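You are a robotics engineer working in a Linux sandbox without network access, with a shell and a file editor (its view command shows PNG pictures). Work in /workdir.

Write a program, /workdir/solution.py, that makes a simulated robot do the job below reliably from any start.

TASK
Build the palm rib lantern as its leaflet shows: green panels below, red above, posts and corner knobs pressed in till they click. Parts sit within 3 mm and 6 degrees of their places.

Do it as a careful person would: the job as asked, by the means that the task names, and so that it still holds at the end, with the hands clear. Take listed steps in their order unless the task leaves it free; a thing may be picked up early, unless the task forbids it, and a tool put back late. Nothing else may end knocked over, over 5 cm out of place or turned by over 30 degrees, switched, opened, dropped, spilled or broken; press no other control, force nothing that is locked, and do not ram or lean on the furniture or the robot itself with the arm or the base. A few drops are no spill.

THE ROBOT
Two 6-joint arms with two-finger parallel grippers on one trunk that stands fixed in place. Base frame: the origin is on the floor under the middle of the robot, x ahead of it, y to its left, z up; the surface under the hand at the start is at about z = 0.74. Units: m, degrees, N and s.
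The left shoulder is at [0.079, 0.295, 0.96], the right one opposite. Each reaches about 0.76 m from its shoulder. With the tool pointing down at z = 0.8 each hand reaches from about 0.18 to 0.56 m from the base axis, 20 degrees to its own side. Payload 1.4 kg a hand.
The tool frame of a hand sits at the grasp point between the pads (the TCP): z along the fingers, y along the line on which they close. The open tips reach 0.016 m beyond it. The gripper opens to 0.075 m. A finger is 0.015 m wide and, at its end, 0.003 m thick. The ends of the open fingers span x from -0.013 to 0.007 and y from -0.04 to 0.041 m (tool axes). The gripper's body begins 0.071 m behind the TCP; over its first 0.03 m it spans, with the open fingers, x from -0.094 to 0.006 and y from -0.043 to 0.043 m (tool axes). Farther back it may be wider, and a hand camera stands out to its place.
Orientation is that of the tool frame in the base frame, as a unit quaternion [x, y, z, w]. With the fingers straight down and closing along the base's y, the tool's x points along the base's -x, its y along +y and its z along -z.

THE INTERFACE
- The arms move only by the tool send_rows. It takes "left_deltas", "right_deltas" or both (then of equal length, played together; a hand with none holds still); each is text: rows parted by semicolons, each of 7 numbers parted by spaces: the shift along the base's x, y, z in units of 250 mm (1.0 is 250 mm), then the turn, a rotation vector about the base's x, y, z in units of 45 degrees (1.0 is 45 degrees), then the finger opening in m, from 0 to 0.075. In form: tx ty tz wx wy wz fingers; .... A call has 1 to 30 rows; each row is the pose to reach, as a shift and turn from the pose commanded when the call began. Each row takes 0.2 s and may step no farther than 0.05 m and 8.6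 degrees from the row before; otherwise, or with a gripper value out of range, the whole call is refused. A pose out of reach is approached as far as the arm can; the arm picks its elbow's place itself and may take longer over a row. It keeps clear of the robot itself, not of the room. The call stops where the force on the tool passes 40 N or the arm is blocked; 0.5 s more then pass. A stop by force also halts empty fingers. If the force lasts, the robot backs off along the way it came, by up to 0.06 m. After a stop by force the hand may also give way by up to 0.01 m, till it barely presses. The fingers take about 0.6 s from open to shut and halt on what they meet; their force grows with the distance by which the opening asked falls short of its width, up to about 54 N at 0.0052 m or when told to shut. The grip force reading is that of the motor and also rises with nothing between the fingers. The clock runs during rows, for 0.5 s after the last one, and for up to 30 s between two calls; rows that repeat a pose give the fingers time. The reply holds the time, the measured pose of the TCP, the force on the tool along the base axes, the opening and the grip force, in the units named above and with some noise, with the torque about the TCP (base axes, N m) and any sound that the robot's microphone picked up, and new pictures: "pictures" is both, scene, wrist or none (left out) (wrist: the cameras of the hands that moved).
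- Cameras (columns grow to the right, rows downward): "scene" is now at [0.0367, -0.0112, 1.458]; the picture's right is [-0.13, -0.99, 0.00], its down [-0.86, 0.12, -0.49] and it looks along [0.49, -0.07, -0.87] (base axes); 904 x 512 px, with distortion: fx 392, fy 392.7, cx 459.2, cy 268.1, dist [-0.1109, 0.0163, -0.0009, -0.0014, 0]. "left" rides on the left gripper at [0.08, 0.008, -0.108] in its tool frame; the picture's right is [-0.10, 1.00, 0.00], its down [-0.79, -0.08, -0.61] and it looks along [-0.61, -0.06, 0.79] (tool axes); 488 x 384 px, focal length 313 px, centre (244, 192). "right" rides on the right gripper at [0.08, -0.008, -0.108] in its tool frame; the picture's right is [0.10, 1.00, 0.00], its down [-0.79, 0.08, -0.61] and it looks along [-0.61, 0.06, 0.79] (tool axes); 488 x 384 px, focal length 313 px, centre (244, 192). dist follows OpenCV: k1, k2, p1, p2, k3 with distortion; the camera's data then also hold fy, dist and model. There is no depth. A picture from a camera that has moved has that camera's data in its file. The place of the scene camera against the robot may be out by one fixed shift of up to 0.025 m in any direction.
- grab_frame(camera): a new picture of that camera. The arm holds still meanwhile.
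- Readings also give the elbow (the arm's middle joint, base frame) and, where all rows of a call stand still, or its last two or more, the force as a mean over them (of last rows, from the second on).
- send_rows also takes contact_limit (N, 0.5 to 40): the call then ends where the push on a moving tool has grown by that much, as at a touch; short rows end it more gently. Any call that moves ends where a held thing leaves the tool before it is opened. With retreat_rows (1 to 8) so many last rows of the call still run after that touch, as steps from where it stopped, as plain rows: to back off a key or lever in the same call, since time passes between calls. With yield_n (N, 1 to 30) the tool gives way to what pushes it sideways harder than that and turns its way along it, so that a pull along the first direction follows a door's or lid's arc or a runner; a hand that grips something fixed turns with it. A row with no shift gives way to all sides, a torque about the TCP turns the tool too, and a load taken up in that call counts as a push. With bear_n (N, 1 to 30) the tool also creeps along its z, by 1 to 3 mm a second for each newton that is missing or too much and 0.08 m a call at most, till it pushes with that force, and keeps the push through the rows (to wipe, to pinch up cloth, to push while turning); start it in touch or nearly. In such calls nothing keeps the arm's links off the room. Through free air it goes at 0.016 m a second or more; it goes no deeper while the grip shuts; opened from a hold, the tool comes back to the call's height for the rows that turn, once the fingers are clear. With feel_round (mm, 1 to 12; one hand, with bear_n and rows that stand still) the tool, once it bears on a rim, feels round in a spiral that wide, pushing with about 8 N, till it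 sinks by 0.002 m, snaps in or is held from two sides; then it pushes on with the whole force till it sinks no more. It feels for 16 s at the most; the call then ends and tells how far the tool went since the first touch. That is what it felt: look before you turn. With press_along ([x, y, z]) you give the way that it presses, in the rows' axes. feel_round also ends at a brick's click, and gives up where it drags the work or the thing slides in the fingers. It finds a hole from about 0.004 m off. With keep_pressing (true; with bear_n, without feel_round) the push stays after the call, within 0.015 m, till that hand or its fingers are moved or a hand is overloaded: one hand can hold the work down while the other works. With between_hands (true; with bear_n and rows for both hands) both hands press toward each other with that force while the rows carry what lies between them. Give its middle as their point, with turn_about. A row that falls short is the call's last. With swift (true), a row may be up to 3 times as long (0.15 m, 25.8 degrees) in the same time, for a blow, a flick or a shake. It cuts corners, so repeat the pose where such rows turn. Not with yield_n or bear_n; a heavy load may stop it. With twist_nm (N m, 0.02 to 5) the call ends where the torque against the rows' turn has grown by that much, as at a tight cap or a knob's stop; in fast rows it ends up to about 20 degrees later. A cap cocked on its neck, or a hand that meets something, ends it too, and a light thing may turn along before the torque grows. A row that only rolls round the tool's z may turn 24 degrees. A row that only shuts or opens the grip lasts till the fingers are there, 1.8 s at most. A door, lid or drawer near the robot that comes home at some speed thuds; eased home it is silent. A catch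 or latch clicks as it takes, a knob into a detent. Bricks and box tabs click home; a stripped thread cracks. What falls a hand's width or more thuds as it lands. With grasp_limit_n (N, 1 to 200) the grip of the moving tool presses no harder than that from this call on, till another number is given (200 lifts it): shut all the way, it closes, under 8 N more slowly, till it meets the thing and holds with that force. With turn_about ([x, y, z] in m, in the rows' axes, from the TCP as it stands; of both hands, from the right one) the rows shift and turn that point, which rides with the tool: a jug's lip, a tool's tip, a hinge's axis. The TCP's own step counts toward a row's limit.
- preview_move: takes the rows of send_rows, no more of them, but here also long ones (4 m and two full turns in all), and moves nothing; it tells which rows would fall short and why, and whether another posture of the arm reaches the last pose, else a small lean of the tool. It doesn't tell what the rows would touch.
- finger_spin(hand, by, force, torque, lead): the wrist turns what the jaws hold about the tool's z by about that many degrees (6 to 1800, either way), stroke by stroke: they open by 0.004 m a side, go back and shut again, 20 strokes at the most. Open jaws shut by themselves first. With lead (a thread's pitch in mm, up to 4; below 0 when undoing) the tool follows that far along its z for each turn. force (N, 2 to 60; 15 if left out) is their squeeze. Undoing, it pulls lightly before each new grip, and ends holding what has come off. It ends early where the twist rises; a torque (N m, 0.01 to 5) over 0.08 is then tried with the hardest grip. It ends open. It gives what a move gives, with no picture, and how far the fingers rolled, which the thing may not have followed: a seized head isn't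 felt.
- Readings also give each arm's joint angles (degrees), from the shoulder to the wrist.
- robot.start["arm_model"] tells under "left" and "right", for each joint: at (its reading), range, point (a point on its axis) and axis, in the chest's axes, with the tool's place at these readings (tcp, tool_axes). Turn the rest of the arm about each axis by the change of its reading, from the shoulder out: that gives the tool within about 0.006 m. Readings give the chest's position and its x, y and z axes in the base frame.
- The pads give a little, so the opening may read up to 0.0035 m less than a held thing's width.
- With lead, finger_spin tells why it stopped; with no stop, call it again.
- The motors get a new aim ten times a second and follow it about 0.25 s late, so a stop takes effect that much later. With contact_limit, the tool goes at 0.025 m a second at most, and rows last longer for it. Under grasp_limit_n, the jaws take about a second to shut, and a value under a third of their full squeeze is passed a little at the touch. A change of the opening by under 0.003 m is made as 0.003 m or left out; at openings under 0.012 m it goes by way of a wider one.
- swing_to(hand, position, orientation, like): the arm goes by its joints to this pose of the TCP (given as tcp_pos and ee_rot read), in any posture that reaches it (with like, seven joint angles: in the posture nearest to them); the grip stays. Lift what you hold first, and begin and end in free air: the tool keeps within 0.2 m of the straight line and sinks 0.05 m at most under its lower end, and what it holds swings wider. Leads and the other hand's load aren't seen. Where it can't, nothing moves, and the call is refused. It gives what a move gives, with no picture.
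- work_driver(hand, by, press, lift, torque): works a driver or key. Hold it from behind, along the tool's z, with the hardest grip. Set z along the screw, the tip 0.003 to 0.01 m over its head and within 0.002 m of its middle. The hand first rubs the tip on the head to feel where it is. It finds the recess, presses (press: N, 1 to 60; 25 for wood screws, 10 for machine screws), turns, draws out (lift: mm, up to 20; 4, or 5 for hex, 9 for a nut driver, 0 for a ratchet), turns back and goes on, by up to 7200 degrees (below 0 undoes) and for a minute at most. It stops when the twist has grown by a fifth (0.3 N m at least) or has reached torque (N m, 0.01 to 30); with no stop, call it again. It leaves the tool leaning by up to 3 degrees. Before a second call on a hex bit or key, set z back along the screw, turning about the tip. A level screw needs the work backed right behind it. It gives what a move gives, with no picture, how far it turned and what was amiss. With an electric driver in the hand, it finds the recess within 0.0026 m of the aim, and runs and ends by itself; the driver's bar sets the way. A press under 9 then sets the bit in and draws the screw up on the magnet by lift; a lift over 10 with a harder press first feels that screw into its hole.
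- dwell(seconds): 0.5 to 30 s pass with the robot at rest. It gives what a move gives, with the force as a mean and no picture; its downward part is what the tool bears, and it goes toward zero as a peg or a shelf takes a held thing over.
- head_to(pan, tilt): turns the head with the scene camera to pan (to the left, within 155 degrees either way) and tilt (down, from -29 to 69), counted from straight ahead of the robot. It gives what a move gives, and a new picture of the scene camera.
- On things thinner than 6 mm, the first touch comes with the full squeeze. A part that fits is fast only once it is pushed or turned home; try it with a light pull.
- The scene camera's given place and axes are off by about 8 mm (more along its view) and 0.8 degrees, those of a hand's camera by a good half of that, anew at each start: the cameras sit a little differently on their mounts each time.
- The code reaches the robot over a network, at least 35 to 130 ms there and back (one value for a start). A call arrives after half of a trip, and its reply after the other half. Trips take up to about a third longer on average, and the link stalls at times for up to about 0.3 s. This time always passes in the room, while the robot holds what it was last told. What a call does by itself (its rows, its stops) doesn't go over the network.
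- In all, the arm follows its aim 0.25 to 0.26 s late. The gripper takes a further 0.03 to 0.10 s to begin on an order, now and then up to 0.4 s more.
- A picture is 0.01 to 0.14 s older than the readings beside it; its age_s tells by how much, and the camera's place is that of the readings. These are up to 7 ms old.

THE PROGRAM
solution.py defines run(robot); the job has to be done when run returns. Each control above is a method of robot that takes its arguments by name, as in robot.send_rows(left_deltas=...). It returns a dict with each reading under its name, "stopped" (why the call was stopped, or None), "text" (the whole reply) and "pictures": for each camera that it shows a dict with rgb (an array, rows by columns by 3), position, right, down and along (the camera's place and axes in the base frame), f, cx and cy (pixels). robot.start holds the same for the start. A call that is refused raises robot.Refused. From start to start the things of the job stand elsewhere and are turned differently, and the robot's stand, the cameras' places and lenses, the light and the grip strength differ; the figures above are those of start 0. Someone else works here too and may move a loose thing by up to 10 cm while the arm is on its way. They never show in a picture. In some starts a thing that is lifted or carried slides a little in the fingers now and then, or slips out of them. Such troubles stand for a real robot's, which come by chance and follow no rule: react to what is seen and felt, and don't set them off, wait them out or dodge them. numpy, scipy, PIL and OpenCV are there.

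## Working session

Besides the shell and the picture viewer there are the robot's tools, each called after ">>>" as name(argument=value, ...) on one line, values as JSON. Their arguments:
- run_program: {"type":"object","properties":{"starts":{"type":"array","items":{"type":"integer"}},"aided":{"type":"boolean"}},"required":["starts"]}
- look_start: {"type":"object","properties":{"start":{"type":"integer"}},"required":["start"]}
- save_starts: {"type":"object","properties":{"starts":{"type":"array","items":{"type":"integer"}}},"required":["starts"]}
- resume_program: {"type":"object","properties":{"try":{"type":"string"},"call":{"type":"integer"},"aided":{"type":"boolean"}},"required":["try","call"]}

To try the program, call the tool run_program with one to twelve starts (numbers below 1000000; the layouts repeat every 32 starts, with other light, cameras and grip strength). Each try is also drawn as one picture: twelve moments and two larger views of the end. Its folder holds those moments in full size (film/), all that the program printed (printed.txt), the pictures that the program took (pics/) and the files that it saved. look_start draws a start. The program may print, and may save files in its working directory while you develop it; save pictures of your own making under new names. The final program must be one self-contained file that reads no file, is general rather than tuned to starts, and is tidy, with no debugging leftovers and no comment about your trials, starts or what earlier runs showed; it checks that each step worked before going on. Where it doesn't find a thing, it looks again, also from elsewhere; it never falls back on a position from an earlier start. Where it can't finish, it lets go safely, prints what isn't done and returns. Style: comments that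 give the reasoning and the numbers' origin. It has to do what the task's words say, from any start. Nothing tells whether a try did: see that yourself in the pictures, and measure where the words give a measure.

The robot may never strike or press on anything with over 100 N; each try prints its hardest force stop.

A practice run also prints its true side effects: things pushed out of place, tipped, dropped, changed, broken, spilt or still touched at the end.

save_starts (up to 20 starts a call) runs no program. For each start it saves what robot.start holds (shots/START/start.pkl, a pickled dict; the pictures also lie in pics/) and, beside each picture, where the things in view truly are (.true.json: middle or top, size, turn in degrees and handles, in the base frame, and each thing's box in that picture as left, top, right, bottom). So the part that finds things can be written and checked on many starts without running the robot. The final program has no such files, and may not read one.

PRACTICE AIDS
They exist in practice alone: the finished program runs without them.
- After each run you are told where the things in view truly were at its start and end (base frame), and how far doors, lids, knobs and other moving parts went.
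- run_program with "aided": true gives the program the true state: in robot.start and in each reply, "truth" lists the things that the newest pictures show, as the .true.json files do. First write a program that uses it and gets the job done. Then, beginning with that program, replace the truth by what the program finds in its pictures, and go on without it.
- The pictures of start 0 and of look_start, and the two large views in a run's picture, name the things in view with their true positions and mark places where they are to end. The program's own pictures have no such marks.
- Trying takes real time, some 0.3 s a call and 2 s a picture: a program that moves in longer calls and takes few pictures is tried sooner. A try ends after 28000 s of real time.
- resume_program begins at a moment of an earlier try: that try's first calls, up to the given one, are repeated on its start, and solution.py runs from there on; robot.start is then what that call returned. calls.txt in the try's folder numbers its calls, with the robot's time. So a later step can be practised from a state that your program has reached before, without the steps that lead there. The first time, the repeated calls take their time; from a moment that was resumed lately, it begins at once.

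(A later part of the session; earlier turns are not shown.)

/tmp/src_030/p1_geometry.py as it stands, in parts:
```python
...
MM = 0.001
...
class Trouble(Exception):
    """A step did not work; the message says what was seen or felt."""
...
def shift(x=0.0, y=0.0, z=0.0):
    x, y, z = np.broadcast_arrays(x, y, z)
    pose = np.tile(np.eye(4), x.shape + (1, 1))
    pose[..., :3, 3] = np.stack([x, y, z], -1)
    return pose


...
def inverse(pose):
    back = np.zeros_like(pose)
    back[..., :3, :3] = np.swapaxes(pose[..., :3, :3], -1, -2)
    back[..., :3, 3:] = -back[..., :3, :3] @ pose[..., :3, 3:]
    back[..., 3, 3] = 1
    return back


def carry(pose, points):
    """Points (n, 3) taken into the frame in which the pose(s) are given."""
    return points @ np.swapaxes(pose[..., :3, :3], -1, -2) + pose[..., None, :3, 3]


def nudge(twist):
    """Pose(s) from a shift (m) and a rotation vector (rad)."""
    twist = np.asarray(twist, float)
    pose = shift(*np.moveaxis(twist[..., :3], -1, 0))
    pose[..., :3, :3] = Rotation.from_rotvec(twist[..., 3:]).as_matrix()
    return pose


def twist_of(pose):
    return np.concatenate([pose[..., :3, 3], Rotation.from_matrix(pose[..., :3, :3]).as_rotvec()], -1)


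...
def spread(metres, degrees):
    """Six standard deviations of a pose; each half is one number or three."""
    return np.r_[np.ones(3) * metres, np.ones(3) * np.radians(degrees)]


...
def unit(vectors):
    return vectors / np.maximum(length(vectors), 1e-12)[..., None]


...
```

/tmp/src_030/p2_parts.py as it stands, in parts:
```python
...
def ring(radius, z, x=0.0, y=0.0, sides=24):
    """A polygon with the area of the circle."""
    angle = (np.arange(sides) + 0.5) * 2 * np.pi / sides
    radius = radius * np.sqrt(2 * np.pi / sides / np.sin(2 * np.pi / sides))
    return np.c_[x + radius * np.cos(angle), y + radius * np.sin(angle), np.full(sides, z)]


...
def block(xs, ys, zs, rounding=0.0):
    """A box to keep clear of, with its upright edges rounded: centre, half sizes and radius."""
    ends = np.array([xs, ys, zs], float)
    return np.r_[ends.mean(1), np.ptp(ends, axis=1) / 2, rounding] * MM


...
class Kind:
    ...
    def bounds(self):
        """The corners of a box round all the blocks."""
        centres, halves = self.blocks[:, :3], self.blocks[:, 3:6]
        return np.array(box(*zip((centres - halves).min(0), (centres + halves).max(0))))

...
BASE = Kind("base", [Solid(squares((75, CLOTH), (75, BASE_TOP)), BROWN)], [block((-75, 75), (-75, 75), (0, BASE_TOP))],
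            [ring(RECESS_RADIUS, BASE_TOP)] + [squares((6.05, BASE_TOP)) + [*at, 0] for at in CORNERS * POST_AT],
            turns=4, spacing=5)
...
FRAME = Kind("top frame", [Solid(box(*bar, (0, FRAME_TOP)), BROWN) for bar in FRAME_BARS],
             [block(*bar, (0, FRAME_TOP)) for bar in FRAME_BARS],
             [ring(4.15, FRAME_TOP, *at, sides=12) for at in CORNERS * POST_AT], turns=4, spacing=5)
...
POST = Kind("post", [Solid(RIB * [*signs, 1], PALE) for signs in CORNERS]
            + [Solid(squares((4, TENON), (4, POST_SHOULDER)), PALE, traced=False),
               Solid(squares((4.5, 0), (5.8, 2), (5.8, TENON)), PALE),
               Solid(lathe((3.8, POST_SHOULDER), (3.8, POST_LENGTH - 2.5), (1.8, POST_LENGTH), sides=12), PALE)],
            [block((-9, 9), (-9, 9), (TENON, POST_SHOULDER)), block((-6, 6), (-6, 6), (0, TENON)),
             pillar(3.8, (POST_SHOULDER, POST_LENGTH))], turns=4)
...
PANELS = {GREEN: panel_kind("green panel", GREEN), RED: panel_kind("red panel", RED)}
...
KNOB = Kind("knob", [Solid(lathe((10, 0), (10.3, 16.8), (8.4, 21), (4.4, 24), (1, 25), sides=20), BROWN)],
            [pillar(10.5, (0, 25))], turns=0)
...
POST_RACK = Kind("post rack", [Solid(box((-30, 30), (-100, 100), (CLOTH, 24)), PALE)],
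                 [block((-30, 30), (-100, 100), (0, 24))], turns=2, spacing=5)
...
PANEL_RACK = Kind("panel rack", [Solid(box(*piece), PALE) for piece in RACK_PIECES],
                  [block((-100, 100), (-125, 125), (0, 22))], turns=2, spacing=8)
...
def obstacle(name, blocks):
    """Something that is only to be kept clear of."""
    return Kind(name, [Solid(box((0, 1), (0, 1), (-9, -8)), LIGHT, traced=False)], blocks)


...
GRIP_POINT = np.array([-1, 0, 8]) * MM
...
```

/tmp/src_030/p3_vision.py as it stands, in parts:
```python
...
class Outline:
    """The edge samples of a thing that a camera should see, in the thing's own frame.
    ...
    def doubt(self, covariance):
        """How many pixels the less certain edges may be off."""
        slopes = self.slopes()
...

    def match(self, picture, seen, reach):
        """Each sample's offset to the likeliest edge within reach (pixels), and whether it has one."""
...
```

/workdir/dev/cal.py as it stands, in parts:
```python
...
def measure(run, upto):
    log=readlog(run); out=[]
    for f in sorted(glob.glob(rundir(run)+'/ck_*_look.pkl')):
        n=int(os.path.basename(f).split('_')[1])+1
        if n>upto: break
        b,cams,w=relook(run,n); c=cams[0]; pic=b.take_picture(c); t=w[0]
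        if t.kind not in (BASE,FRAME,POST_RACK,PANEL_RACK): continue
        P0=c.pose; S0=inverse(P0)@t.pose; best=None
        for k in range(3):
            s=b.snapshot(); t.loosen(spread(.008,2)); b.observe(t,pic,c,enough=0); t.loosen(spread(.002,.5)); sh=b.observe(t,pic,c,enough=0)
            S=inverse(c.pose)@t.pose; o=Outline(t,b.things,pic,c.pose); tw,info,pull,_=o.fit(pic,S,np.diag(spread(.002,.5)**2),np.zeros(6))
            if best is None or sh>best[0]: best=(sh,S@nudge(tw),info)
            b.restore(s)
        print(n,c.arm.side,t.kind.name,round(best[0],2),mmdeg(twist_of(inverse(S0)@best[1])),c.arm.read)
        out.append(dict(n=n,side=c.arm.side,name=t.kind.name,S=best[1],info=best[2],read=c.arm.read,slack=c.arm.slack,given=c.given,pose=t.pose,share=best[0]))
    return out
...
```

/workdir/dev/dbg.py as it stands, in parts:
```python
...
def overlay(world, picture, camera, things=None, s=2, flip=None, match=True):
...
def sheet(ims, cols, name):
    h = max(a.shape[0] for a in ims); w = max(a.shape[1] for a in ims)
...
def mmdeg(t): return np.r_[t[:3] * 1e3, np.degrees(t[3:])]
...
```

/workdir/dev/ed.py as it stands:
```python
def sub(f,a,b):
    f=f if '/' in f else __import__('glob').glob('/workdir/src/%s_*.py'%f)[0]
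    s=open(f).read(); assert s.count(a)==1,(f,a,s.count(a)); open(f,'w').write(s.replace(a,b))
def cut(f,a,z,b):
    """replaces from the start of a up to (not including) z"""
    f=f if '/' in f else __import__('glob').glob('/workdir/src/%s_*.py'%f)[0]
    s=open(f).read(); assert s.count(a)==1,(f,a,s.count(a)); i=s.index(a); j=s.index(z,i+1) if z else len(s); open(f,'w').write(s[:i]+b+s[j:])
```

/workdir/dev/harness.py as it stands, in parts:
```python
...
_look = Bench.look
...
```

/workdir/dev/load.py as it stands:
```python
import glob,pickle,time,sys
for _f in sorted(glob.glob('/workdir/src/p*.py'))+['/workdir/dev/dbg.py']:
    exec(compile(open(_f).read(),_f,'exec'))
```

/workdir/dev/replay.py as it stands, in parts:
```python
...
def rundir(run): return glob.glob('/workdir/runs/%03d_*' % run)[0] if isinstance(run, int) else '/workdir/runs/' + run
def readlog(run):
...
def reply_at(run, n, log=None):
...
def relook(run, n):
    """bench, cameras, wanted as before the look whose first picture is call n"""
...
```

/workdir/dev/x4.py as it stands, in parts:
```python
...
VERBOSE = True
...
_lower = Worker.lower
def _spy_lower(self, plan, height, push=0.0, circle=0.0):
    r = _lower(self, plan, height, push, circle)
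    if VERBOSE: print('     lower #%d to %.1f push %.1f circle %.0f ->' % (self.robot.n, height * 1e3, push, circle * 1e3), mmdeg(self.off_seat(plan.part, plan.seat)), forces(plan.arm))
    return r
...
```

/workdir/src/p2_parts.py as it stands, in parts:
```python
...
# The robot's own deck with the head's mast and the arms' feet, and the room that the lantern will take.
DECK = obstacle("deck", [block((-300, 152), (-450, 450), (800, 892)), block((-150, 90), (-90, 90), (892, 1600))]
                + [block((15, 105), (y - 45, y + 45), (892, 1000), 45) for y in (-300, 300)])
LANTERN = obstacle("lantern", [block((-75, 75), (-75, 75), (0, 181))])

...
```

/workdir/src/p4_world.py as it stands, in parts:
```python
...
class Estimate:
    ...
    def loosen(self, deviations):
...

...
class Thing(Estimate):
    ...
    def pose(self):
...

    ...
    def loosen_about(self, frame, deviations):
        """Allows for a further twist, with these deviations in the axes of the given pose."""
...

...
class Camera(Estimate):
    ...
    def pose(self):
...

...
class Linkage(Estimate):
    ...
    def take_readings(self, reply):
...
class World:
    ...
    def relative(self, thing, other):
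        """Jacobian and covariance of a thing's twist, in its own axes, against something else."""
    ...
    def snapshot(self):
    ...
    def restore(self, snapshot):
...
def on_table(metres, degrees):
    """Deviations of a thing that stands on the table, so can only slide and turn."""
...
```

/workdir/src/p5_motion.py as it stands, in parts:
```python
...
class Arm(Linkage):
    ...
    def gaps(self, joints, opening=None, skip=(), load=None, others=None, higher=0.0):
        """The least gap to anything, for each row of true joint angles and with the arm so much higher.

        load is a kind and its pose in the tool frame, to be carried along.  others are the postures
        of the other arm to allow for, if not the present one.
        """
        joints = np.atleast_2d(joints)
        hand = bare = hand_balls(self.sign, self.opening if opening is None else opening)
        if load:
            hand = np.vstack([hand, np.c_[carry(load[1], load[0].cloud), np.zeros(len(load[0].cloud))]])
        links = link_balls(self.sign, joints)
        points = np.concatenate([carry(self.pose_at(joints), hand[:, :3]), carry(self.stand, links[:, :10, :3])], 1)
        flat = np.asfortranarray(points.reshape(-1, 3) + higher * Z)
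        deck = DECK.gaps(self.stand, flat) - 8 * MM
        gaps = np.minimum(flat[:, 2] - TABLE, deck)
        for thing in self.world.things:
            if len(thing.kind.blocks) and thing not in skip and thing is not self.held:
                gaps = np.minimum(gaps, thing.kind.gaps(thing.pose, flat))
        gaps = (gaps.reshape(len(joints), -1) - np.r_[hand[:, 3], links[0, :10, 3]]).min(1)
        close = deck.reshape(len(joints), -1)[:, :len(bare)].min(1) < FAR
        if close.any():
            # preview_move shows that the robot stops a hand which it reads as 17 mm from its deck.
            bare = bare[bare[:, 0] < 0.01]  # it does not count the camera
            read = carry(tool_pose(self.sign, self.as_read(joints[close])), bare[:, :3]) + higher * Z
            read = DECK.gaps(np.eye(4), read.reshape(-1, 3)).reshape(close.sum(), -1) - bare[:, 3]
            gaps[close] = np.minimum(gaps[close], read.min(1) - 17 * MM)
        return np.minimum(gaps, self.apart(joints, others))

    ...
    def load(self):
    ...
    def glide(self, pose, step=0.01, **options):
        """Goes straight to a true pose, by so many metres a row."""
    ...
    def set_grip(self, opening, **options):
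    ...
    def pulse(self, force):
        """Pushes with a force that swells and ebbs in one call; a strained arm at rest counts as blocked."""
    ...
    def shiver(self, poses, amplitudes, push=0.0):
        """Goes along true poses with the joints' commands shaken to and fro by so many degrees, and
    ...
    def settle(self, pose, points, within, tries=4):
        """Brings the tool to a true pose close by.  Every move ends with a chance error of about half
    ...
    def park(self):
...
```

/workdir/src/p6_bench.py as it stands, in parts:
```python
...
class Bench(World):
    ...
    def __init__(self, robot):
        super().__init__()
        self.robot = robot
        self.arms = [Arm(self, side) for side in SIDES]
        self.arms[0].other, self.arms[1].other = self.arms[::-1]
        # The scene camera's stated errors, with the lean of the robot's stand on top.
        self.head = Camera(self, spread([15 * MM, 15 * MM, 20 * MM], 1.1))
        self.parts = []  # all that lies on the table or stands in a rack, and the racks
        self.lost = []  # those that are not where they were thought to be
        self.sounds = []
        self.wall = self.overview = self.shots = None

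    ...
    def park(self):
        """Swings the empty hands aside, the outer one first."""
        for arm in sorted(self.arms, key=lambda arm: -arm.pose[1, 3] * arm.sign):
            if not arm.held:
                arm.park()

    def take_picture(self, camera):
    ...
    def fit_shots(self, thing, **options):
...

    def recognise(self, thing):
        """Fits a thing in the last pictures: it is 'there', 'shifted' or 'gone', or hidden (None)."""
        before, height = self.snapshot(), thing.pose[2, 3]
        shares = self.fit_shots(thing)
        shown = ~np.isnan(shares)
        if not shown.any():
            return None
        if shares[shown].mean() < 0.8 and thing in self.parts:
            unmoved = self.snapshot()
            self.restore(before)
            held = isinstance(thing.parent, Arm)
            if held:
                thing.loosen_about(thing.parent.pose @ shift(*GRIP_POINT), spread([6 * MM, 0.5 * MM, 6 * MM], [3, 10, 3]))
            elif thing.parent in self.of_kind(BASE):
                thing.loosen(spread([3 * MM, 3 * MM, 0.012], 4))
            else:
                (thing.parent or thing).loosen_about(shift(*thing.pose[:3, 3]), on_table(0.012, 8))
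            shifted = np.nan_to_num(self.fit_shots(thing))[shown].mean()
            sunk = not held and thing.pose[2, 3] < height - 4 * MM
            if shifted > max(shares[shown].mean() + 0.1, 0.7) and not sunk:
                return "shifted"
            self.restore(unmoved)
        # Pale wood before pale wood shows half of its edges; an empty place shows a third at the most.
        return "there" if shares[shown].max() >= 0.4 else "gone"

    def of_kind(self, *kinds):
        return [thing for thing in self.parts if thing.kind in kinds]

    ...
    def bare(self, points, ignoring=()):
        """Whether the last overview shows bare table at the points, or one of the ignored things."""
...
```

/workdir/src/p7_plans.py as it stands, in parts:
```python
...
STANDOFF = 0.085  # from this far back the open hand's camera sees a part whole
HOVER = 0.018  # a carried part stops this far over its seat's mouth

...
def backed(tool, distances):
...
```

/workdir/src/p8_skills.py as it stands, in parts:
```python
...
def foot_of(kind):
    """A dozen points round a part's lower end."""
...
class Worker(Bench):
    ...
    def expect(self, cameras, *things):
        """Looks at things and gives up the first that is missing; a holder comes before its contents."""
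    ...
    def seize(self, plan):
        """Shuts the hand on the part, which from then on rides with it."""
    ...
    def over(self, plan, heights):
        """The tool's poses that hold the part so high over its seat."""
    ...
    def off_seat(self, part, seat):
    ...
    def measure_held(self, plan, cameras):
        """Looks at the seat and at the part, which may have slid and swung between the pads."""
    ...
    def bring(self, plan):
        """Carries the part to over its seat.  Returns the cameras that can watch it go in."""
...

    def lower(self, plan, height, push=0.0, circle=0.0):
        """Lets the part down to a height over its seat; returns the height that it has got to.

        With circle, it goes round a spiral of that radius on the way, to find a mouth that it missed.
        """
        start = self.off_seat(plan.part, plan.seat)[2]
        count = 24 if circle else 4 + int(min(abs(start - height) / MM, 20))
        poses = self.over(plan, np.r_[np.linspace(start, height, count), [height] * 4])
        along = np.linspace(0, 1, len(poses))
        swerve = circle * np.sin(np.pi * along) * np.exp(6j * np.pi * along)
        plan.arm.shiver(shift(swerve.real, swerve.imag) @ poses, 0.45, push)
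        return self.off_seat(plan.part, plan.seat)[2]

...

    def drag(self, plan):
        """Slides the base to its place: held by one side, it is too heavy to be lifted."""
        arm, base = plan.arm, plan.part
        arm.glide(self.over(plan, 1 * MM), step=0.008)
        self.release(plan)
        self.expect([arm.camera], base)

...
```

```bash
cd /workdir; cat > /tmp/e.py <<'EOF'
exec(open('/workdir/dev/ed.py').read())
cut('p2','DECK = obstacle','LANTERN =','''DECK = obstacle("deck", [block((-300, 155), (-450, 450), (790, 850)), block((-150, 90), (-90, 90), (850, 1600))]
                + [block((5, 115), (y - 55, y + 55), (850, 1020), 55) for y in (-300, 300)])
''')
sub('p5','''            bare = bare[bare[:, 0] < 0.01]  # it does not count the camera
''','')
sub('p5','read.min(1) - 17 * MM','read.min(1) - 16 * MM')
sub('p5','''            # preview_move shows that the robot stops a hand which it reads as 17 mm from its deck.
''','''            # By preview_move, the robot stops a hand that it reads as 16 mm from its deck.
''')
sub('p5','DECK.gaps(self.stand, flat) - 8 * MM','DECK.gaps(self.stand, flat) - 5 * MM')
EOF
python3 /tmp/e.py; grep -n "look\|lower\|Trouble\|hangs" runs/030_start18/dev.txt | sed -n 20,75p | cut -c1-220
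```

```text
40:     lower #113 to 3.0 push 0.0 circle 0 -> [ 0.64  0.98  2.23  0.12  0.07 -0.03] F [2.2, 3.3, -0.6] op 34.9 gf 26.1
41:     lower #114 to 0.0 push 0.0 circle 0 -> [-0.22  0.85  0.64  0.03 -0.06 -0.04] F [0.8, 0.1, 0.2] op 34.9 gf 25.2
42:     lower #115 to 0.0 push 2.5 circle 0 -> [ 0.42 -0.01  0.41  0.18 -0.27 -0.14] F [1.2, 2.0, 0.8] op 34.9 gf 24.7
43:  look #119 right left | base [1.0, 1.0] [ 0.5 -0.9 -0.2 -0.2 -0.1 -0.1] | candle [0.96, 0.88] [ 0.2 -0.3  0.7 -0.1 -0.4 -0.2]
46:  look #126 right | post [1.0] [-0.3 -1.3 -0.  -0.1  0.1  0.1]
47:  look #128 right | post [0.99] [-0.2  0.5  0.2 -0.1  0.  -0.1]
48:  look #130 right | post [0.97] [-0.1  0.2  0.2 -0.1  0.1 -0.1]
49:  look #136 right left | post [0.97, 0.99] [ 0.  -0.5  0.1 -0.3  0.2  0.1] | base [1.0, 0.97] [-0.2 -0.6  0.2 -0.1  0.1 -0.1]
50:  look #140 right left | post [0.97, 0.99] [ 0.2  0.   0.   0.  -0.1 -0.2] | base [1.0, 0.98] [ 0.1  0.1  0.2 -0.  -0.  -0.1]
51:     lower #146 to 10.0 push 0.0 circle 0 -> [-0.02 -0.85 11.77 -0.26 -0.1  -0.19] F [0.7, 0.1, -0.5] op 17.3 gf 51.2
52:     lower #147 to 0.0 push 0.0 circle 0 -> [ 0.12 -0.76  0.83 -0.05 -0.11 -0.04] F [-3.4, -2.1, 0.2] op 17.3 gf 51.0
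53:     lower #148 to 0.0 push 2.5 circle 0 -> [-1.54  0.28  0.48 -0.19  0.01  0.16] F [-3.6, -3.7, 1.6] op 17.3 gf 50.9
55:  look #156 right left | base [1.0, 0.99] [-0.3 -0.6 -0.1 -0.1  0.1 -0. ] | post [0.99, 0.95] [-0.3 -0.7 -0.4 -0.1  0.   0.2]
58:  look #162 right | post [0.97] [ 0.2 -0.   0.3 -0.1 -0.1  0.2]
59:  look #164 right | post [0.8] [ 0.1 -0.2  0.4 -0.  -0.1  0. ]
60:  look #166 right | post [0.85] [ 0.4  0.1 -0.  -0.  -0.   0.1]
61:  look #173 right left | post [0.93, 0.95] [-0.3 -0.8 -0.  -0.3  0.1 -0.4] | base [1.0, 0.98] [-0.1 -0.7  0.1 -0.1 -0.   0.1]
62:  look #176 right left | post [0.96, 0.93] [-0.1  0.1 -0.   0.   0.   0.1] | base [1.0, 0.98] [-0.1 -0.3  0.1 -0.1  0.   0. ]
63:     lower #179 to 10.0 push 0.0 circle 0 -> [-1.19 -0.19  8.97 -0.19  0.27  0.18] F [-5.8, -3.3, -0.3] op 17.3 gf 51.2
64:     lower #180 to 0.0 push 0.0 circle 0 -> [-0.06 -0.52  0.97  0.05  0.04 -0.02] F [-3.7, -2.4, 0.8] op 17.3 gf 50.8
65:     lower #181 to 0.0 push 2.5 circle 0 -> [-0.27 -0.75  0.96  0.04  0.15  0.1 ] F [-1.0, -0.4, 1.7] op 17.3 gf 51.0
67:  look #189 right left | base [1.0, 0.96] [-0.7  0.1  0.  -0.   0.1  0.1] | post [0.95, 0.93] [-0.7  0.2 -0.4  0.   0.2  0.2]
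70:  look #196 right | post [0.98] [-0.5 -0.2  0.1 -0.   0.1  0.2]
71:  look #198 right | post [0.99] [-0.   0.   0.2  0.   0.1  0.1]
72:  look #200 right | post [0.94] [ 0.4  0.3  0.2  0.  -0.1  0.1]
73:  look #207 right left | post [0.64, 0.83, 0.97, 0.98, 0.62, 0.83, 0.84, 0.61] [ 1.1 -0.5 -0.5 -0.2 -0.3  0.2] | base [1.0, 0.96, 1.0, 0.96] [-1.4  0.7  0.   0.1  0.2  0. ]
74:  look #217 right left | post [0.65, 0.85, 0.73, 0.42] [ 1.2 -1.3  0.8 -0.6 -0.8 -0.3] | base [0.99, 0.94] [-2.2  1.1 -0.8 -0.   0.3  0.1]
76:     lower #224 to 10.0 push 0.0 circle 0 -> [14.01 -0.31 30.56  0.97 -2.55 -0.1 ] F [0.3, 0.8, 1.3] op 17.3 gf 50.6
77:     lower #225 to 10.0 push 2.0 circle 2 -> [12.23  1.65 29.88  0.24 -2.71  0.39] F [0.4, -2.4, 16.4] op 17.3 gf 50.9
78:The post hangs 30 mm over its seat.
79:  look #227 right left | post [0.68, 0.87, 0.99, 0.98, 0.68, 0.87, 0.89, 0.96] [ -0.1   0.6 -13.2   0.2   0.6   0. ] | base [0.99, 0.96, 0.99, 0.96] [-1.1  1.9  0.2 -0.   0.1 -0.1]
80:  look #237 right left | post [0.89, 0.95] [ 0.1  0.4  0.1  0.2 -0.1 -0. ] | base [0.99, 0.98] [ 0.7 -0.1  0.4 -0.1  0.   0. ]
81:     lower #243 to 10.0 push 0.0 circle 0 -> [ 0.91  1.65 16.85  0.49 -0.4   0.35] F [0.2, 0.2, 4.8] op 17.3 gf 51.1
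82:     lower #244 to 10.0 push 2.0 circle 2 -> [ 0.36  1.98 16.75  0.51 -0.28  0.13] F [0.2, -0.9, 4.8] op 17.3 gf 50.7
83:The post hangs 17 mm over its seat.
84:  look #246 right left | post [0.89, 0.91] [-0.2  0.3  0.1  0.1  0.2  0. ] | base [0.99, 0.98] [ 0.3 -0.3  0.1 -0.1 -0.   0. ]
85:  look #249 right left | post [0.89, 0.95] [ 0.1  0.1 -0.1  0.  -0.1 -0. ] | base [1.0, 0.98] [-0.  -0.6 -0.1 -0.1  0.1 -0.2]
86:     lower #255 to 10.0 push 0.0 circle 0 -> [-0.36 -0.51 11.07 -0.03 -0.12 -0.04] F [1.5, 1.3, -1.1] op 17.3 gf 50.6
87:     lower #256 to 0.0 push 0.0 circle 0 -> [-0.26 -0.24  3.18 -0.16 -0.01  0.06] F [1.7, 0.8, 2.7] op 17.3 gf 50.9
88:     lower #257 to 0.0 push 2.5 circle 0 -> [-0.33 -0.63  2.71 -0.06 -0.02  0.19] F [-0.8, -1.7, 3.5] op 17.3 gf 51.2
89:The post hangs 3 mm over its seat.
90:  look #259 right left | post [0.89, 0.96] [ 0.3  0.2 -0.1  0.1 -0.1  0. ] | base [0.99, 0.98] [ 0.1 -0.7 -0.  -0.1 -0.  -0. ]
91:  look #261 right left | post [0.89, 0.96] [-0.  0. -0.  0.  0. -0.] | base [1.0, 0.98] [-0. -0.  0. -0.  0.  0.]
92:     lower #266 to 10.0 push 0.0 circle 0 -> [ 0.59  1.42 16.41  0.37 -0.34  0.18] F [0.6, 1.2, 4.4] op 17.3 gf 51.2
93:     lower #267 to 10.0 push 2.0 circle 2 -> [-0.4  -0.91  7.14 -0.08  0.22  0.01] F [0.2, -0.7, -0.6] op 17.3 gf 50.7
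94:     lower #268 to 0.0 push 0.0 circle 0 -> [-0.51  0.44  3.1   0.   -0.12  0.37] F [2.0, 1.0, 2.6] op 17.3 gf 51.4
95:     lower #269 to 0.0 push 2.5 circle 0 -> [-0.4  -0.03  2.73  0.03 -0.11  0.03] F [-0.7, -1.8, 3.6] op 17.3 gf 50.2
96:The post hangs 3 mm over its seat.
97:Trouble: the post does not go into its seat.
99:  look #280 right left | post [0.8, 0.93] [ 0.  -0.  -0.4 -0.   0.1 -0. ] | base [0.97, 0.99] [ 0.1 -0.2  0.5  0.  -0.2 -0.1]
100:  look #283 right left | post [0.76, 0.94] [-0.1 -0.1  0.2 -0.  -0.1 -0.1] | base [1.0, 0.97] [ 0.6 -0.8  0.2 -0.1 -0.1 -0.2]
101:     lower #289 to 10.0 push 0.0 circle 0 -> [ 0.8  -0.83 15.82 -0.13 -0.51 -0.15] F [1.6, 0.3, 2.5] op 17.3 gf 51.0
102:     lower #290 to 10.0 push 2.0 circle 2 -> [ 1.28  0.14 15.92 -0.31 -0.51  0.16] F [-1.3, -1.9, 2.4] op 17.3 gf 50.9
103:The post hangs 16 mm over its seat.
104:  look #292 right left | post [0.78, 0.91] [-0.1 -0.   0.2 -0.   0.  -0. ] | base [1.0, 1.0] [ 0.4 -0.3  0.2 -0.1 -0.1 -0.1]
105:  look #295 right left | post [0.78, 0.95] [ 0.2  0.  -0.4  0.   0.   0. ] | base [1.0, 0.95] [ 0.5 -0.7  0.2 -0.1 -0.1 -0.2]
```

```bash
cd /workdir; for d in runs/029_* runs/030_*; do echo -n "$d: "; awk '/^== /{k=$7" "$8} /circle 2/{printf "%s[%s>%s] ", k, $4, $(NF-12)}' $d/dev.txt | cut -c1-300; echo; done; python3 - <<'EOF'
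import glob,re,numpy as np,collections
S=collections.defaultdict(list)
for f in glob.glob('/workdir/runs/0[23][90]_*/dev.txt'):
    k=None
    for l in open(f):
        if l.startswith('== '): k=l.split()[6]
        m=re.match(r'\s+lower #\d+ to ([\d.]+) push ([\d.]+) circle 0 -> \[(.*?)\]',l)
        if m: S[k,float(m[1]),float(m[2])].append(float(m[3].split()[2])-float(m[1]))
for k in sorted(S): print(k,len(S[k]),np.percentile(S[k],[0,10,50,90,97,100]).round(1))
EOF
```

```text
runs/029_start12: 
runs/029_start13: green panel[140.0>-0.18] green panel[140.0>2.96] 

runs/029_start14: 
runs/029_start15: post right[10.0>1.73] post right[10.0>2.06] knob right[8.0>0.1] 

runs/029_start17: red panel[70.0>-0.02] 

runs/029_start2: cup left[3.0>-0.65] 

runs/030_start18: post right[10.0>1.65] post right[10.0>1.98] post right[10.0>-0.91] post right[10.0>0.14] post right[10.0>1.04] post right[10.0>14.56] post right[10.0>0.89] post right[10.0>-0.05] 

runs/030_start19: 
runs/030_start20: 
runs/030_start21: 
runs/030_start22: 
runs/030_start23: post right[10.0>0.78] 

runs/030_start24: 
runs/030_start25: post right[10.0>1.14] post right[10.0>0.83] green panel[110.0>0.68] green panel[110.0>-0.6] green panel[110.0>116.7] green panel[110.0>-0.86] 

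runs/030_start26: 
runs/030_start27: 
runs/030_start30: post right[10.0>0.14] 

runs/030_start31: 
('candle', 0.0, 0.0) 14 [0.4 0.5 0.9 1.7 2.2 2.4]
('candle', 0.0, 2.5) 14 [0.  0.1 0.4 1.1 1.2 1.2]
('candle', 3.0, 0.0) 13 [-1.5 -0.7  0.6  1.6  1.8  1.8]
('candle', 13.0, 0.0) 13 [-2.  -0.5  0.3  1.3  1.7  1.9]
('cup', 0.0, 0.0) 13 [0.  0.5 1.  1.6 1.7 1.8]
('cup', 0.0, 2.5) 13 [-1.3 -0.3 -0.1  1.   1.1  1.1]
('cup', 3.0, 0.0) 14 [-1.4 -1.1 -0.   0.9  3.6  5.4]
('green', 8.0, 0.0) 49 [-2.  -0.9 -0.   0.7  1.1  1.3]
('green', 24.0, 0.0) 3 [-1.4 -1.1 -0.3  1.   1.3  1.4]
('green', 45.0, 0.0) 52 [-1.5 -1.  -0.1  0.8  1.2  1.5]
('green', 48.0, 0.0) 1 [1. 1. 1. 1. 1. 1.]
('green', 80.0, 0.0) 53 [-2.8 -1.5 -0.3  0.8  1.2  2. ]
('green', 110.0, 0.0) 57 [-2.8 -1.  -0.   1.3  7.6  8.5]
('green', 120.0, 0.0) 57 [-2.6 -1.3 -0.1  1.2  1.3  1.9]
('green', 130.0, 0.0) 57 [-2.9 -1.7 -0.1  0.9  1.6  1.8]
('green', 140.0, 0.0) 58 [-2.4 -1.5 -0.2  1.   2.5  4.4]
('knob', 0.0, 0.0) 66 [-0.1  0.6  1.6  2.1  2.4  2.6]
('knob', 0.0, 2.5) 66 [-0.8  0.   1.   1.6  1.9  2.4]
('knob', 8.0, 0.0) 52 [-1.7 -1.2 -0.3  1.1  1.4  5.6]
('post', 0.0, 0.0) 54 [-0.9  0.8  1.3  1.8  2.5  3.2]
('post', 0.0, 2.5) 54 [-1.1  0.3  0.7  1.2  2.1  2.7]
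('post', 10.0, 0.0) 64 [-2.3 -1.1  0.3  5.2  6.5 20.6]
('red', 0.0, 0.0) 52 [-0.7 -0.2  0.3  0.9  1.4  1.8]
('red', 0.0, 2.5) 52 [-1.3 -1.1 -0.5  0.2  0.4  0.7]
('red', 20.0, 0.0) 52 [-2.9 -1.5 -0.4  0.6  1.1  1.4]
('red', 50.0, 0.0) 52 [-2.4 -0.9 -0.1  0.8  1.8  2.3]
('red', 60.0, 0.0) 52 [-3.4 -1.7 -0.1  0.8  1.4  1.7]
('red', 70.0, 0.0) 53 [-2.4 -1.6 -0.1  0.8  1.3  8.3]
('red', 80.0, 0.0) 53 [-2.5 -1.8 -0.5  0.5  0.9  1.2]
('roof', 0.0, 0.0) 18 [-0.1  0.6  0.9  1.6  2.   2.1]
('roof', 0.0, 2.5) 18 [-1.  -0.5  0.1  0.8  1.   1.1]
('roof', 3.0, 0.0) 10 [-1.8 -1.6 -0.4  0.5  0.6  0.6]
('top', 0.0, 0.0) 13 [-0.1 -0.   0.6  0.9  1.4  1.7]
('top', 0.0, 2.5) 13 [-0.8 -0.3 -0.2  0.   0.1  0.1]
('top', 8.0, 0.0) 13 [-1.5 -1.2  0.3  1.   1.2  1.3]
('top', 18.0, 0.0) 13 [-1.1 -0.4 -0.1  1.2  1.6  1.7]
```

```bash
cd /workdir; cat > /tmp/t.py <<'EOF'
exec(open('/workdir/dev/replay.py').read())
log=readlog('030_start18')
for n in range(211,226):
    name,kw,o=log[n]
    if name=='send_rows':
        rows=np.array([[float(v) for v in r.split()] for r in kw['right_deltas'].split(';')])
        print(n,len(rows),(rows[-1,:3]*250).round(1),(rows[-1,3:6]*45).round(1),o['right_tcp_pos'],o['right_wrist_force'],o['stopped'])
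    else: print(n,name)
print(log[223][2]['text'][:600])
EOF
python3 /tmp/t.py | cut -c1-400
```

```text
211 grab_frame
212 4 [ -1.7   0.7 -12.6] [ 0.3  0.5 -0.1] [0.2899, -0.085, 0.9002] [2.0, 1.2, 11.3] None
213 29 [ 0. -0. -0.] [-0. -0. -0.] [0.2893, -0.0859, 0.9] [-0.6, -1.0, 10.0] None
214 29 [-3.  -0.  -6.7] [-0.   1.1 -0.2] [0.289, -0.0854, 0.8997] [0.3, -2.4, 14.4] None
215 29 [-3.  -0.2 -6.6] [-0.2  1.  -0.1] [0.2888, -0.085, 0.8995] [0.0, -0.1, 18.2] None
216 29 [-3.1 -0.5 -6.4] [-0.2  1.  -0.1] [0.2891, -0.0846, 0.8993] [0.0, -1.6, 21.6] None
217 grab_frame
218 grab_frame
219 3 [-1.2  1.1 -3.1] [0.6 1.1 0.3] [0.29, -0.0839, 0.8993] [-0.4, -4.1, 22.9] None
220 29 [ 0.1 -0.   0. ] [-0. -0. -0.] [0.2902, -0.0841, 0.8992] [0.4, -1.8, 23.7] None
221 29 [-3.5 -1.1 -7.3] [-0.4  1.  -0.3] [0.2893, -0.0846, 0.8962] [-1.8, -3.1, 25.5] None
222 29 [-3.4 -0.7 -6.1] [-0.3  0.9 -0.1] [0.288, -0.0852, 0.8942] [0.8, -2.2, 29.3] None
223 29 [-3.  -0.4 -5.3] [-0.2  0.8 -0.1] [0.2879, -0.0845, 0.8937] [0.0, -6.0, 31.6] None
224 29 [-0.8 -0.7 -7.7] [-0. -0. -0.] [0.2911, -0.0867, 0.8918] [0.3, 0.8, 1.3] stopped in row 26 (right hand): the force on the tool passed its limit at 52 N (the readings are from after the stop); the commanded pose is now the measured one
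225 29 [-10.9   0.4 -23.5] [-1.5  3.   0.1] [0.2892, -0.0834, 0.8913] [0.4, -2.4, 16.4] None
t: 623.2
left_tcp_pos: [0.3203, 0.0877, 0.91]
left_ee_rot: [0.748, 0.585, -0.182, 0.256]
left_wrist_force: [-0.4, 0.3, -0.5]
left_torque: [0.03, 0.01, 0.01]
left_opening: 0.0749
left_finger_force: 0.0
left_joint angles: [31.2, 0.2, 0.0, 123.7, 33.7, 60.4, -66.8]
left_elbow: [0.0779, 0.2891, 1.224]
right_tcp_pos: [0.2879, -0.0845, 0.8937]
right_ee_rot: [0.001, 0.996, -0.011, 0.088]
right_wrist_force: [0.0, -6.0, 31.6]
right_torque: [-0.3, -0.23, -0.03]
right_opening: 0.0173
right_finger_force: 50.8
right_joint angles: [42.2, 12.8, 0.0, 109.2, 51.4, 97.8, 41.8]
right_elbow: [0.118, -0.2472, 1.21
```

```bash
cd /workdir; cat > /tmp/e.py <<'EOF'
exec(open('/workdir/dev/ed.py').read())
cut('p6','    def recognise(self','    def of_kind','''    def mishaps(self, thing):
        """Moves a thing's estimate, in turn, to each of the ways in which it may have shifted."""
        before, holder = self.snapshot(), thing.parent
        held = isinstance(holder, Arm)
        if held or holder in self.of_kind(BASE):
            # A post's long edges fit wherever it has slid to, so each height is tried by itself.
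            for slide in np.arange(0, 0.021, 0.005):
                self.restore(before)
                if held:
                    pads = holder.pose @ shift(*GRIP_POINT)
                    thing.local = shift(*-slide * pads[2, :3] * [1, 0, 1]) @ thing.local
                    thing.loosen_about(pads, spread([3 * MM, 0.4 * MM, 3 * MM], [2, 6, 2]))
                else:  # a part in the lantern is guided, so can only stand too high
                    thing.local = shift(z=slide + 0.005) @ thing.local
                    thing.loosen(spread([0, 0, 2.5 * MM], 0))
                yield
        else:
            (holder or thing).loosen_about(shift(*thing.pose[:3, 3]), on_table(0.012, 8))
            yield

    def recognise(self, thing):
        """Fits a thing in the last pictures: it is 'there', 'shifted' or 'gone', or hidden (None)."""
        before, height = self.snapshot(), thing.pose[2, 3]
        shares = self.fit_shots(thing)
        shown = ~np.isnan(shares)
        if not shown.any():
            return None
        held, share = isinstance(thing.parent, Arm), shares[shown].mean()
        # Pale wood before pale wood shows half of its edges; an empty place shows a third at the most.
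        best = max(share + 0.08, 0.7), "there" if shares[shown].max() >= 0.4 else "gone", self.snapshot()
        if share < (0.92 if held else 0.8) and thing in self.parts:
            self.restore(before)
            if self.vouched_for(thing):
                return "there"
            for _ in self.mishaps(thing):
                share = np.nan_to_num(self.fit_shots(thing))[shown].mean()
                if share > best[0] and (held or thing.pose[2, 3] > height - 4 * MM):
                    best = share, "shifted", self.snapshot()
            self.restore(best[2])
        return best[1]

    def vouched_for(self, thing):
        """Whether a base, of which only a sliver may show, has its posts or its frame where they belong."""
        witnesses = [part for part in self.things if part.parent is thing and part.kind in (POST, FRAME)]
        return thing.kind is BASE and any((self.fit_shots(part, enough=2, doubt=4) > 0.85).any() for part in witnesses)

''')
sub('p6','''        """Swings the empty hands aside, the outer one first."""
        for arm in sorted(self.arms, key=lambda arm: -arm.pose[1, 3] * arm.sign):
            if not arm.held:
                arm.park()''','''        """Swings the hands aside, the outer one first; one that holds a part only if something is missing."""
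        for arm in sorted(self.arms, key=lambda arm: -arm.pose[1, 3] * arm.sign):
            if not arm.held or self.lost:
                arm.park()''')
sub('p7','HOVER = 0.018','HOVER = 0.022')
cut('p8','    def lower(self','    def drag(','''    def height(self, plan):
        return self.off_seat(plan.part, plan.seat)[2]

    def lower(self, plan, height, push=0.0, aside=None):
        """Lets the part down to a height over its seat; returns the height that it has got to.

        With aside (x, y), it is first raised off what it rests on, and comes down that far to the side.
        """
        start = self.height(plan)
        rise = np.zeros(0) if aside is None else start + np.array([0, 2, 3, 3, 3, 3]) * MM
        fall = np.linspace(np.r_[start, rise][-1], height, 4 + int(min(abs(start - height) / MM, 20 - len(rise))))
        poses = self.over(plan, np.r_[rise, fall, [height] * 4])
        if aside is not None:
            poses[2:, :2, 3] += aside
        plan.arm.shiver(poses, 0.45, push)
        return self.height(plan)

    def slide_in(self, plan):
        """Lowers the part by stages, short ones at the mouth; False if it does not find its way in.

        The arm gives 0.4 N per millimetre that it is kept from going, so a stage presses but lightly.
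        The mouths catch a part from 1.5 mm off, so six tries that far round the aim double the range.
        """
        entry = plan.seat.entry
        stages = [entry - depth * MM for depth in (5, 15, 25, 35, 65, 100) if entry - depth * MM > plan.drop + 2 * MM]
        asides = [None, *ring(1.5 * MM, 0, sides=6)[[0, 2, 4, 1, 3, 5], :2]]
        for height in stages + [plan.drop]:
            allowed = height + (3 * MM if height > entry - 6 * MM else 5 * MM)
            if not any(self.lower(plan, height, aside=aside) < allowed for aside in asides):
                # A panel is in its grooves only below the pegs and the flare, 30 mm down.
                if self.height(plan) > entry - (0.03 if plan.part.kind in PANELS.values() else 0.007):
                    return False
                self.lower(plan, height, push=6)
        if not plan.drop:
            self.lower(plan, 0, push=2.5)
        return True

    def insert(self, plan, cameras):
        """Lines the part up over its seat in two steps, with a look before each, and lets it down."""
        arm, entry = plan.arm, plan.seat.entry
        for _ in range(4):
            for height, within in ((entry + 6 * MM, 2 * MM), (entry + 3 * MM, 0.6 * MM)):
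                self.measure_held(plan, cameras)
                arm.settle(self.over(plan, height), carry(plan.part.local, foot_of(plan.part.kind)), within)
            if self.height(plan) < entry + 7 * MM and self.slide_in(plan):
                return
            print(f"The {plan.part.kind.name} hangs {self.height(plan) / MM:.0f} mm over its seat.")
            arm.glide(self.over(plan, entry + HOVER), step=0.006)
        raise Trouble(f"the {plan.part.kind.name} does not go into its seat")

    def press(self, plan, since):
        """Presses ever harder till a snap is heard after the given call.

        The push leans a little towards the lantern's middle, so that the base cannot tip over its edge.
        """
        way = unit(-Z + 0.08 * unit((plan.seat.parent.pose[:3, 3] - plan.seat.pose[:3, 3]) * [1, 1, 0]))
        for force in (16, 22, 28, 34, 40, None):
            if any("snap" in sound or "click" in sound for sound in self.sounds[since:]):
                return True
            if force:
                plan.arm.glide(self.over(plan, 0))
                plan.arm.pulse(force * way)
        return False

    def press_home(self, plan, cameras, since):
        """Presses a post or a knob in till it clicks; without a click, looks where it has got to."""
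        for _ in range(3):
            if self.press(plan, since):
                return
            self.measure_held(plan, cameras)
            if self.height(plan) > plan.seat.entry - 3 * MM:
                plan.arm.glide(self.over(plan, plan.seat.entry + HOVER), step=0.006)
                self.insert(plan, cameras)
        if not self.press(plan, since):
            self.faults.append(f"a {plan.part.kind.name} has not clicked")

    def release(self, plan):
        """Opens the hand and draws it back; the part is taken to stand in its seat."""
        arm, part, seat = plan.arm, plan.part, plan.seat
        arm.glide(self.over(plan, max(self.height(plan), 0)))  # unstrained, so that the hand does not spring
        if seat.parent:
            part.put(seat.parent, seat.local, spread([0.7 * MM, 0.7 * MM, 1.5 * MM], 0.7))
        else:
            part.put(None, seat.local @ nudge(self.off_seat(part, seat) * [1, 1, 0, 0, 0, 1]), on_table(3 * MM, 3))
        arm.held = None
        arm.set_grip(arm.held_width + 8 * MM)
        arm.glide(backed(arm.pose, [0.04])[0], step=0.008)

    def leave(self, plan, cameras):
        """Lets go of a part that has no click, and looks whether it is down in its seat.

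        Lifted out again it could jam and take the lantern along, so it is only ever pushed on down.
        """
        for attempt in range(3):
            self.release(plan)
            self.expect(cameras, plan.seat.parent, plan.part)
            if self.height(plan) < 2.8 * MM:
                return
            if attempt == 2 or self.height(plan) < plan.drop:
                break
            plan.arm.glide(plan.part.pose @ plan.grip, step=0.008)
            self.seize(plan)
            self.lower(plan, plan.drop, push=6)
        self.faults.append(f"a {plan.part.kind.name} seems to stand {self.height(plan) / MM:.0f} mm too high")

    def put(self, plan):
        """Puts the held part in its seat."""
        cameras = self.bring(plan)
        since = len(self.sounds)
        self.insert(plan, cameras)
        if plan.part.kind in (POST, KNOB) and plan.seat.parent in self.of_kind(BASE):
            self.press_home(plan, cameras, since)
            self.release(plan)
        else:
            self.leave(plan, cameras)

''')
sub('p6','''        self.sounds = []
''','''        self.sounds, self.faults = [], []
''')
sub('dev/x4.py','''def _spy_lower(self, plan, height, push=0.0, circle=0.0):
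    r = _lower(self, plan, height, push, circle)
    if VERBOSE: print('     lower #%d to %.1f push %.1f circle %.0f ->' % (self.robot.n, height * 1e3, push, circle * 1e3),''','''def _spy_lower(self, plan, height, push=0.0, aside=None):
    r = _lower(self, plan, height, push, aside)
    if VERBOSE: print('     lower #%d to %.1f push %.1f %s ->' % (self.robot.n, height * 1e3, push, 'circle 0' if aside is None else 'PECK %s' % (aside * 1e3)),''')
EOF
python3 /tmp/e.py; cat > dev/rel.py <<'EOF'
# redo all logged looks at held / placed parts with the present code: rel.py run...
exec(open('/workdir/dev/replay.py').read())
for run in sys.argv[1:]:
    log=readlog(run); t0=time.time(); cnt=0
    for f in sorted(glob.glob(rundir(run)+'/ck_*_look.pkl')):
        n=int(os.path.basename(f).split('_')[1])+1
        b=load(f,Fake); cams,w=b.asked
        if not w or not any(isinstance(t.parent,Arm) or t.parent in b.of_kind(BASE) for t in w if t): continue
        k=[n]
        def call(name,**kw):
            o=reply_at(run,k[0],log); k[0]+=1
            for a in b.arms:
                if a.side+'_tcp_pos' in o: a.take_readings(o)
            return o
        b.call=call; b.shots=[(b.take_picture(c),c) for c in cams]
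        steady=[t for t in b.of_kind(BASE,FRAME,POST_RACK,PANEL_RACK) if not isinstance(t.parent,Arm)]
        for t in w:
            if t in b.of_kind(BASE) and t.parent is None: t.loosen(on_table(0,0))
        for t in dict.fromkeys([t for t in w if t in steady]+steady+list(w)):
            if t not in b.things: continue
            if t in w:
                l0=t.local.copy(); r=b.recognise(t); cnt+=1
                if r in('shifted','gone'):
                    tr=[x for x in log[n][2].get('truth',[]) if t.kind.name.split()[-1] in x['name']]
                    mid=carry(t.pose,t.kind.bounds.mean(0)[None])[0]
                    e=min([(np.array(x['centre'])-mid)*1e3 for x in tr],key=length,default=None)
                    print(run,n,t.kind.name,'held' if isinstance(t.parent,Arm) else '',r,mmdeg(twist_of(inverse(l0)@t.local)).round(1),'truth-est',e,flush=True)
            else: b.fit_shots(t,enough=0.8,doubt=4)
    print(run,cnt,'looks %.0fs'%(time.time()-t0),flush=True)
EOF
export OMP_NUM_THREADS=1 OPENBLAS_NUM_THREADS=1; (timeout 570 python3 dev/rel.py 030_start18 030_start22 030_start19 030_start23 > /tmp/r1.txt 2>&1 & timeout 570 python3 dev/rel.py 030_start25 030_start21 030_start24 030_start30 > /tmp/r2.txt 2>&1; wait); cat /tmp/r1.txt /tmp/r2.txt
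```

```text
030_start18 207 post held shifted [  1.4  -0.6 -22.7  -0.2  -0.4   0.2] truth-est [100.83  -5.16 -15.3 ]
030_start18 217 post held shifted [  0.6  -2.2 -22.3  -1.   -0.2   0.1] truth-est [101.25  -5.48 -14.81]
030_start18 227 post held shifted [  0.5   0.6 -14.7   0.2   0.1  -0. ] truth-est [101.74  -5.99 -15.34]
030_start18 246 post held shifted [ 0.4  0.4 -1.6  0.2 -0.4 -0. ] truth-est [113.1   -8.33 -22.91]
030_start18 280 post held shifted [ 0.5  0.  -1.7  0.  -0.5  0.1] truth-est [111.58  -5.25 -29.5 ]
030_start18 292 post held shifted [ 0.6  0.  -1.3  0.1 -0.6 -0. ] truth-est [113.97  -7.13 -23.65]
030_start18 450 green panel  shifted [-0.2  0.5 -3.4 -0.7 -0.2 -0. ] truth-est [-2.   -4.72  3.81]
030_start18 793 knob held shifted [ 0.2 -0.4 -1.3  3.9  2.   0. ] truth-est [-2.93 -5.34  1.39]
030_start18 152 looks 51s
030_start22 770 base  shifted [-15.6 -20.8   0.   -0.    0.    0.8] truth-est [-8.08 -6.68 13.52]
030_start22 117 looks 34s
030_start19 351 green panel  shifted [ 0.4 -1.7  3.5  2.2  0.1 -0.2] truth-est [ 5.53  3.7  -3.12]
030_start19 124 looks 34s
030_start23 214 post held shifted [-0.4 -0.2 -0.1 -0.1  0.1  0.1] truth-est [111.75   6.94 -31.02]
030_start23 302 green panel  shifted [-0.2  1.3  3.7 -1.9 -0.1 -0.3] truth-est [-0.1   2.84 -3.48]
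030_start23 429 red panel held shifted [ 2.  -0.4 -1.3 -0.2 -0.4 -0.3] truth-est [-3.01  2.81  0.25]
030_start23 684 knob  shifted [ 0.1 -0.4  0.4 -0.   0.6  0. ] truth-est [111.27 119.34  -0.41]
030_start23 120 looks 34s
030_start25 285 post held shifted [  1.2  -0.2 -11.2  -0.1  -0.9   0.1] truth-est [121.35   7.3  -19.69]
030_start25 295 post held shifted [ 4.1  0.2 -8.6  0.1 -2.3 -0.3] truth-est [122.89   6.66 -14.58]
030_start25 403 green panel  shifted [-0.6  0.1  4.4 -2.4 -0.2  0.1] truth-est [ 1.35  7.   -4.05]
030_start25 412 green panel  shifted [-0.4 -2.4 10.1 -0.2  1.6 -2.6] truth-est [ 1.43  0.34 -8.32]
030_start25 414 green panel  shifted [ 0.  -0.4  3.1 -0.9  0.1  0. ] truth-est [ 0.86  3.06 -1.38]
030_start25 416 green panel  gone [0. 0. 0. 0. 0. 0.] truth-est [0.82 3.13 1.92]
030_start25 425 base  gone [0. 0. 0. 0. 0. 0.] truth-est [ -7.12  23.27 137.31]
030_start25 501 green panel held shifted [ 4.6  4.4  1.1  2.9 -5.7  3.4] truth-est [2.74 3.54 0.38]
030_start25 505 green panel held shifted [-0.9  3.  -0.6  1.7 -0.2  0.4] truth-est [1.69 4.41 0.96]
030_start25 161 looks 63s
030_start21 124 looks 35s
030_start24 404 green panel  shifted [-0.7  0.7  1.4 -0.7  0.3  0.6] truth-est [10.82  1.58 -1.  ]
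030_start24 732 knob held shifted [ 0.1 -0.1 -0.2 -0.2  0.8  0.1] truth-est [10.11  0.46 -0.17]
030_start24 122 looks 38s
030_start30 720 knob held shifted [ 0.5  0.2 -0.5  0.3  0.5  0.1] truth-est [118.03  -3.57 -29.42]
030_start30 753 roof held shifted [-0.   0.5 -0.6  0.2 -0.   0. ] truth-est [ 4.94 -3.74 -0.05]
030_start30 122 looks 37s
```

```bash
cd /workdir; export OMP_NUM_THREADS=1 OPENBLAS_NUM_THREADS=1; grep -n "#76[0-9]\|#77[0-9]" runs/030_start22/dev.txt | cut -c1-250; cat > /tmp/t.py <<'EOF'
exec(open('/workdir/dev/replay.py').read())
b,cams,w=relook('030_start22',770); b.shots=[(b.take_picture(c),c) for c in cams]
sheet([overlay(b,p,c) for p,c in b.shots],2,'/tmp/m.png')
for t in b.of_kind(BASE,FRAME,POST):
    print(t.kind.name,b.fit_shots(t,enough=2),[ (lambda o:(round(o.pixels.sum()),round(o.pixels[o.bold].sum()),round(o.doubt(b.relative(t,c)[1]),1) if len(o.points) else 0))(Outline(t,b.things,p,c.pose)) for p,c in b.shots])
EOF
python3 /tmp/t.py
```

```text
290:  look #761 right | knob [0.89] [-0.6 -1.   0.  -2.9  1.2 -0.3]
291:  look #763 right | knob [0.84] [ 0.8 -0.6  0.2 -0.3 -0.  -0.7]
292:  look #770 right left | knob [0.62, 0.28, 0.73, 0.36, 0.72, 0.33, 0.68, 0.33] [-0.8 -1.3  0.1 -0.5  0.4  0. ] | base [0.08, None, 0.79, None, 0.11, None, 0.47, None] False
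post [0.13 0.11] [(329, 93, np.float64(0.8)), (79, 16, np.float64(0.7))]
post [nan nan] [(117, 0, np.float64(0.8)), (0, 0, 0)]
post [0.18 0.03] [(435, 110, np.float64(1.1)), (70, 50, np.float64(0.7))]
post [0.19 0.  ] [(314, 82, np.float64(0.8)), (33, 33, np.float64(1.1))]
top frame [0.15 0.03] [(943, 501, np.float64(1.1)), (669, 423, np.float64(0.8))]
base [0.08  nan] [(519, 263, np.float64(0.7)), (24, 17, np.float64(0.6))]
```

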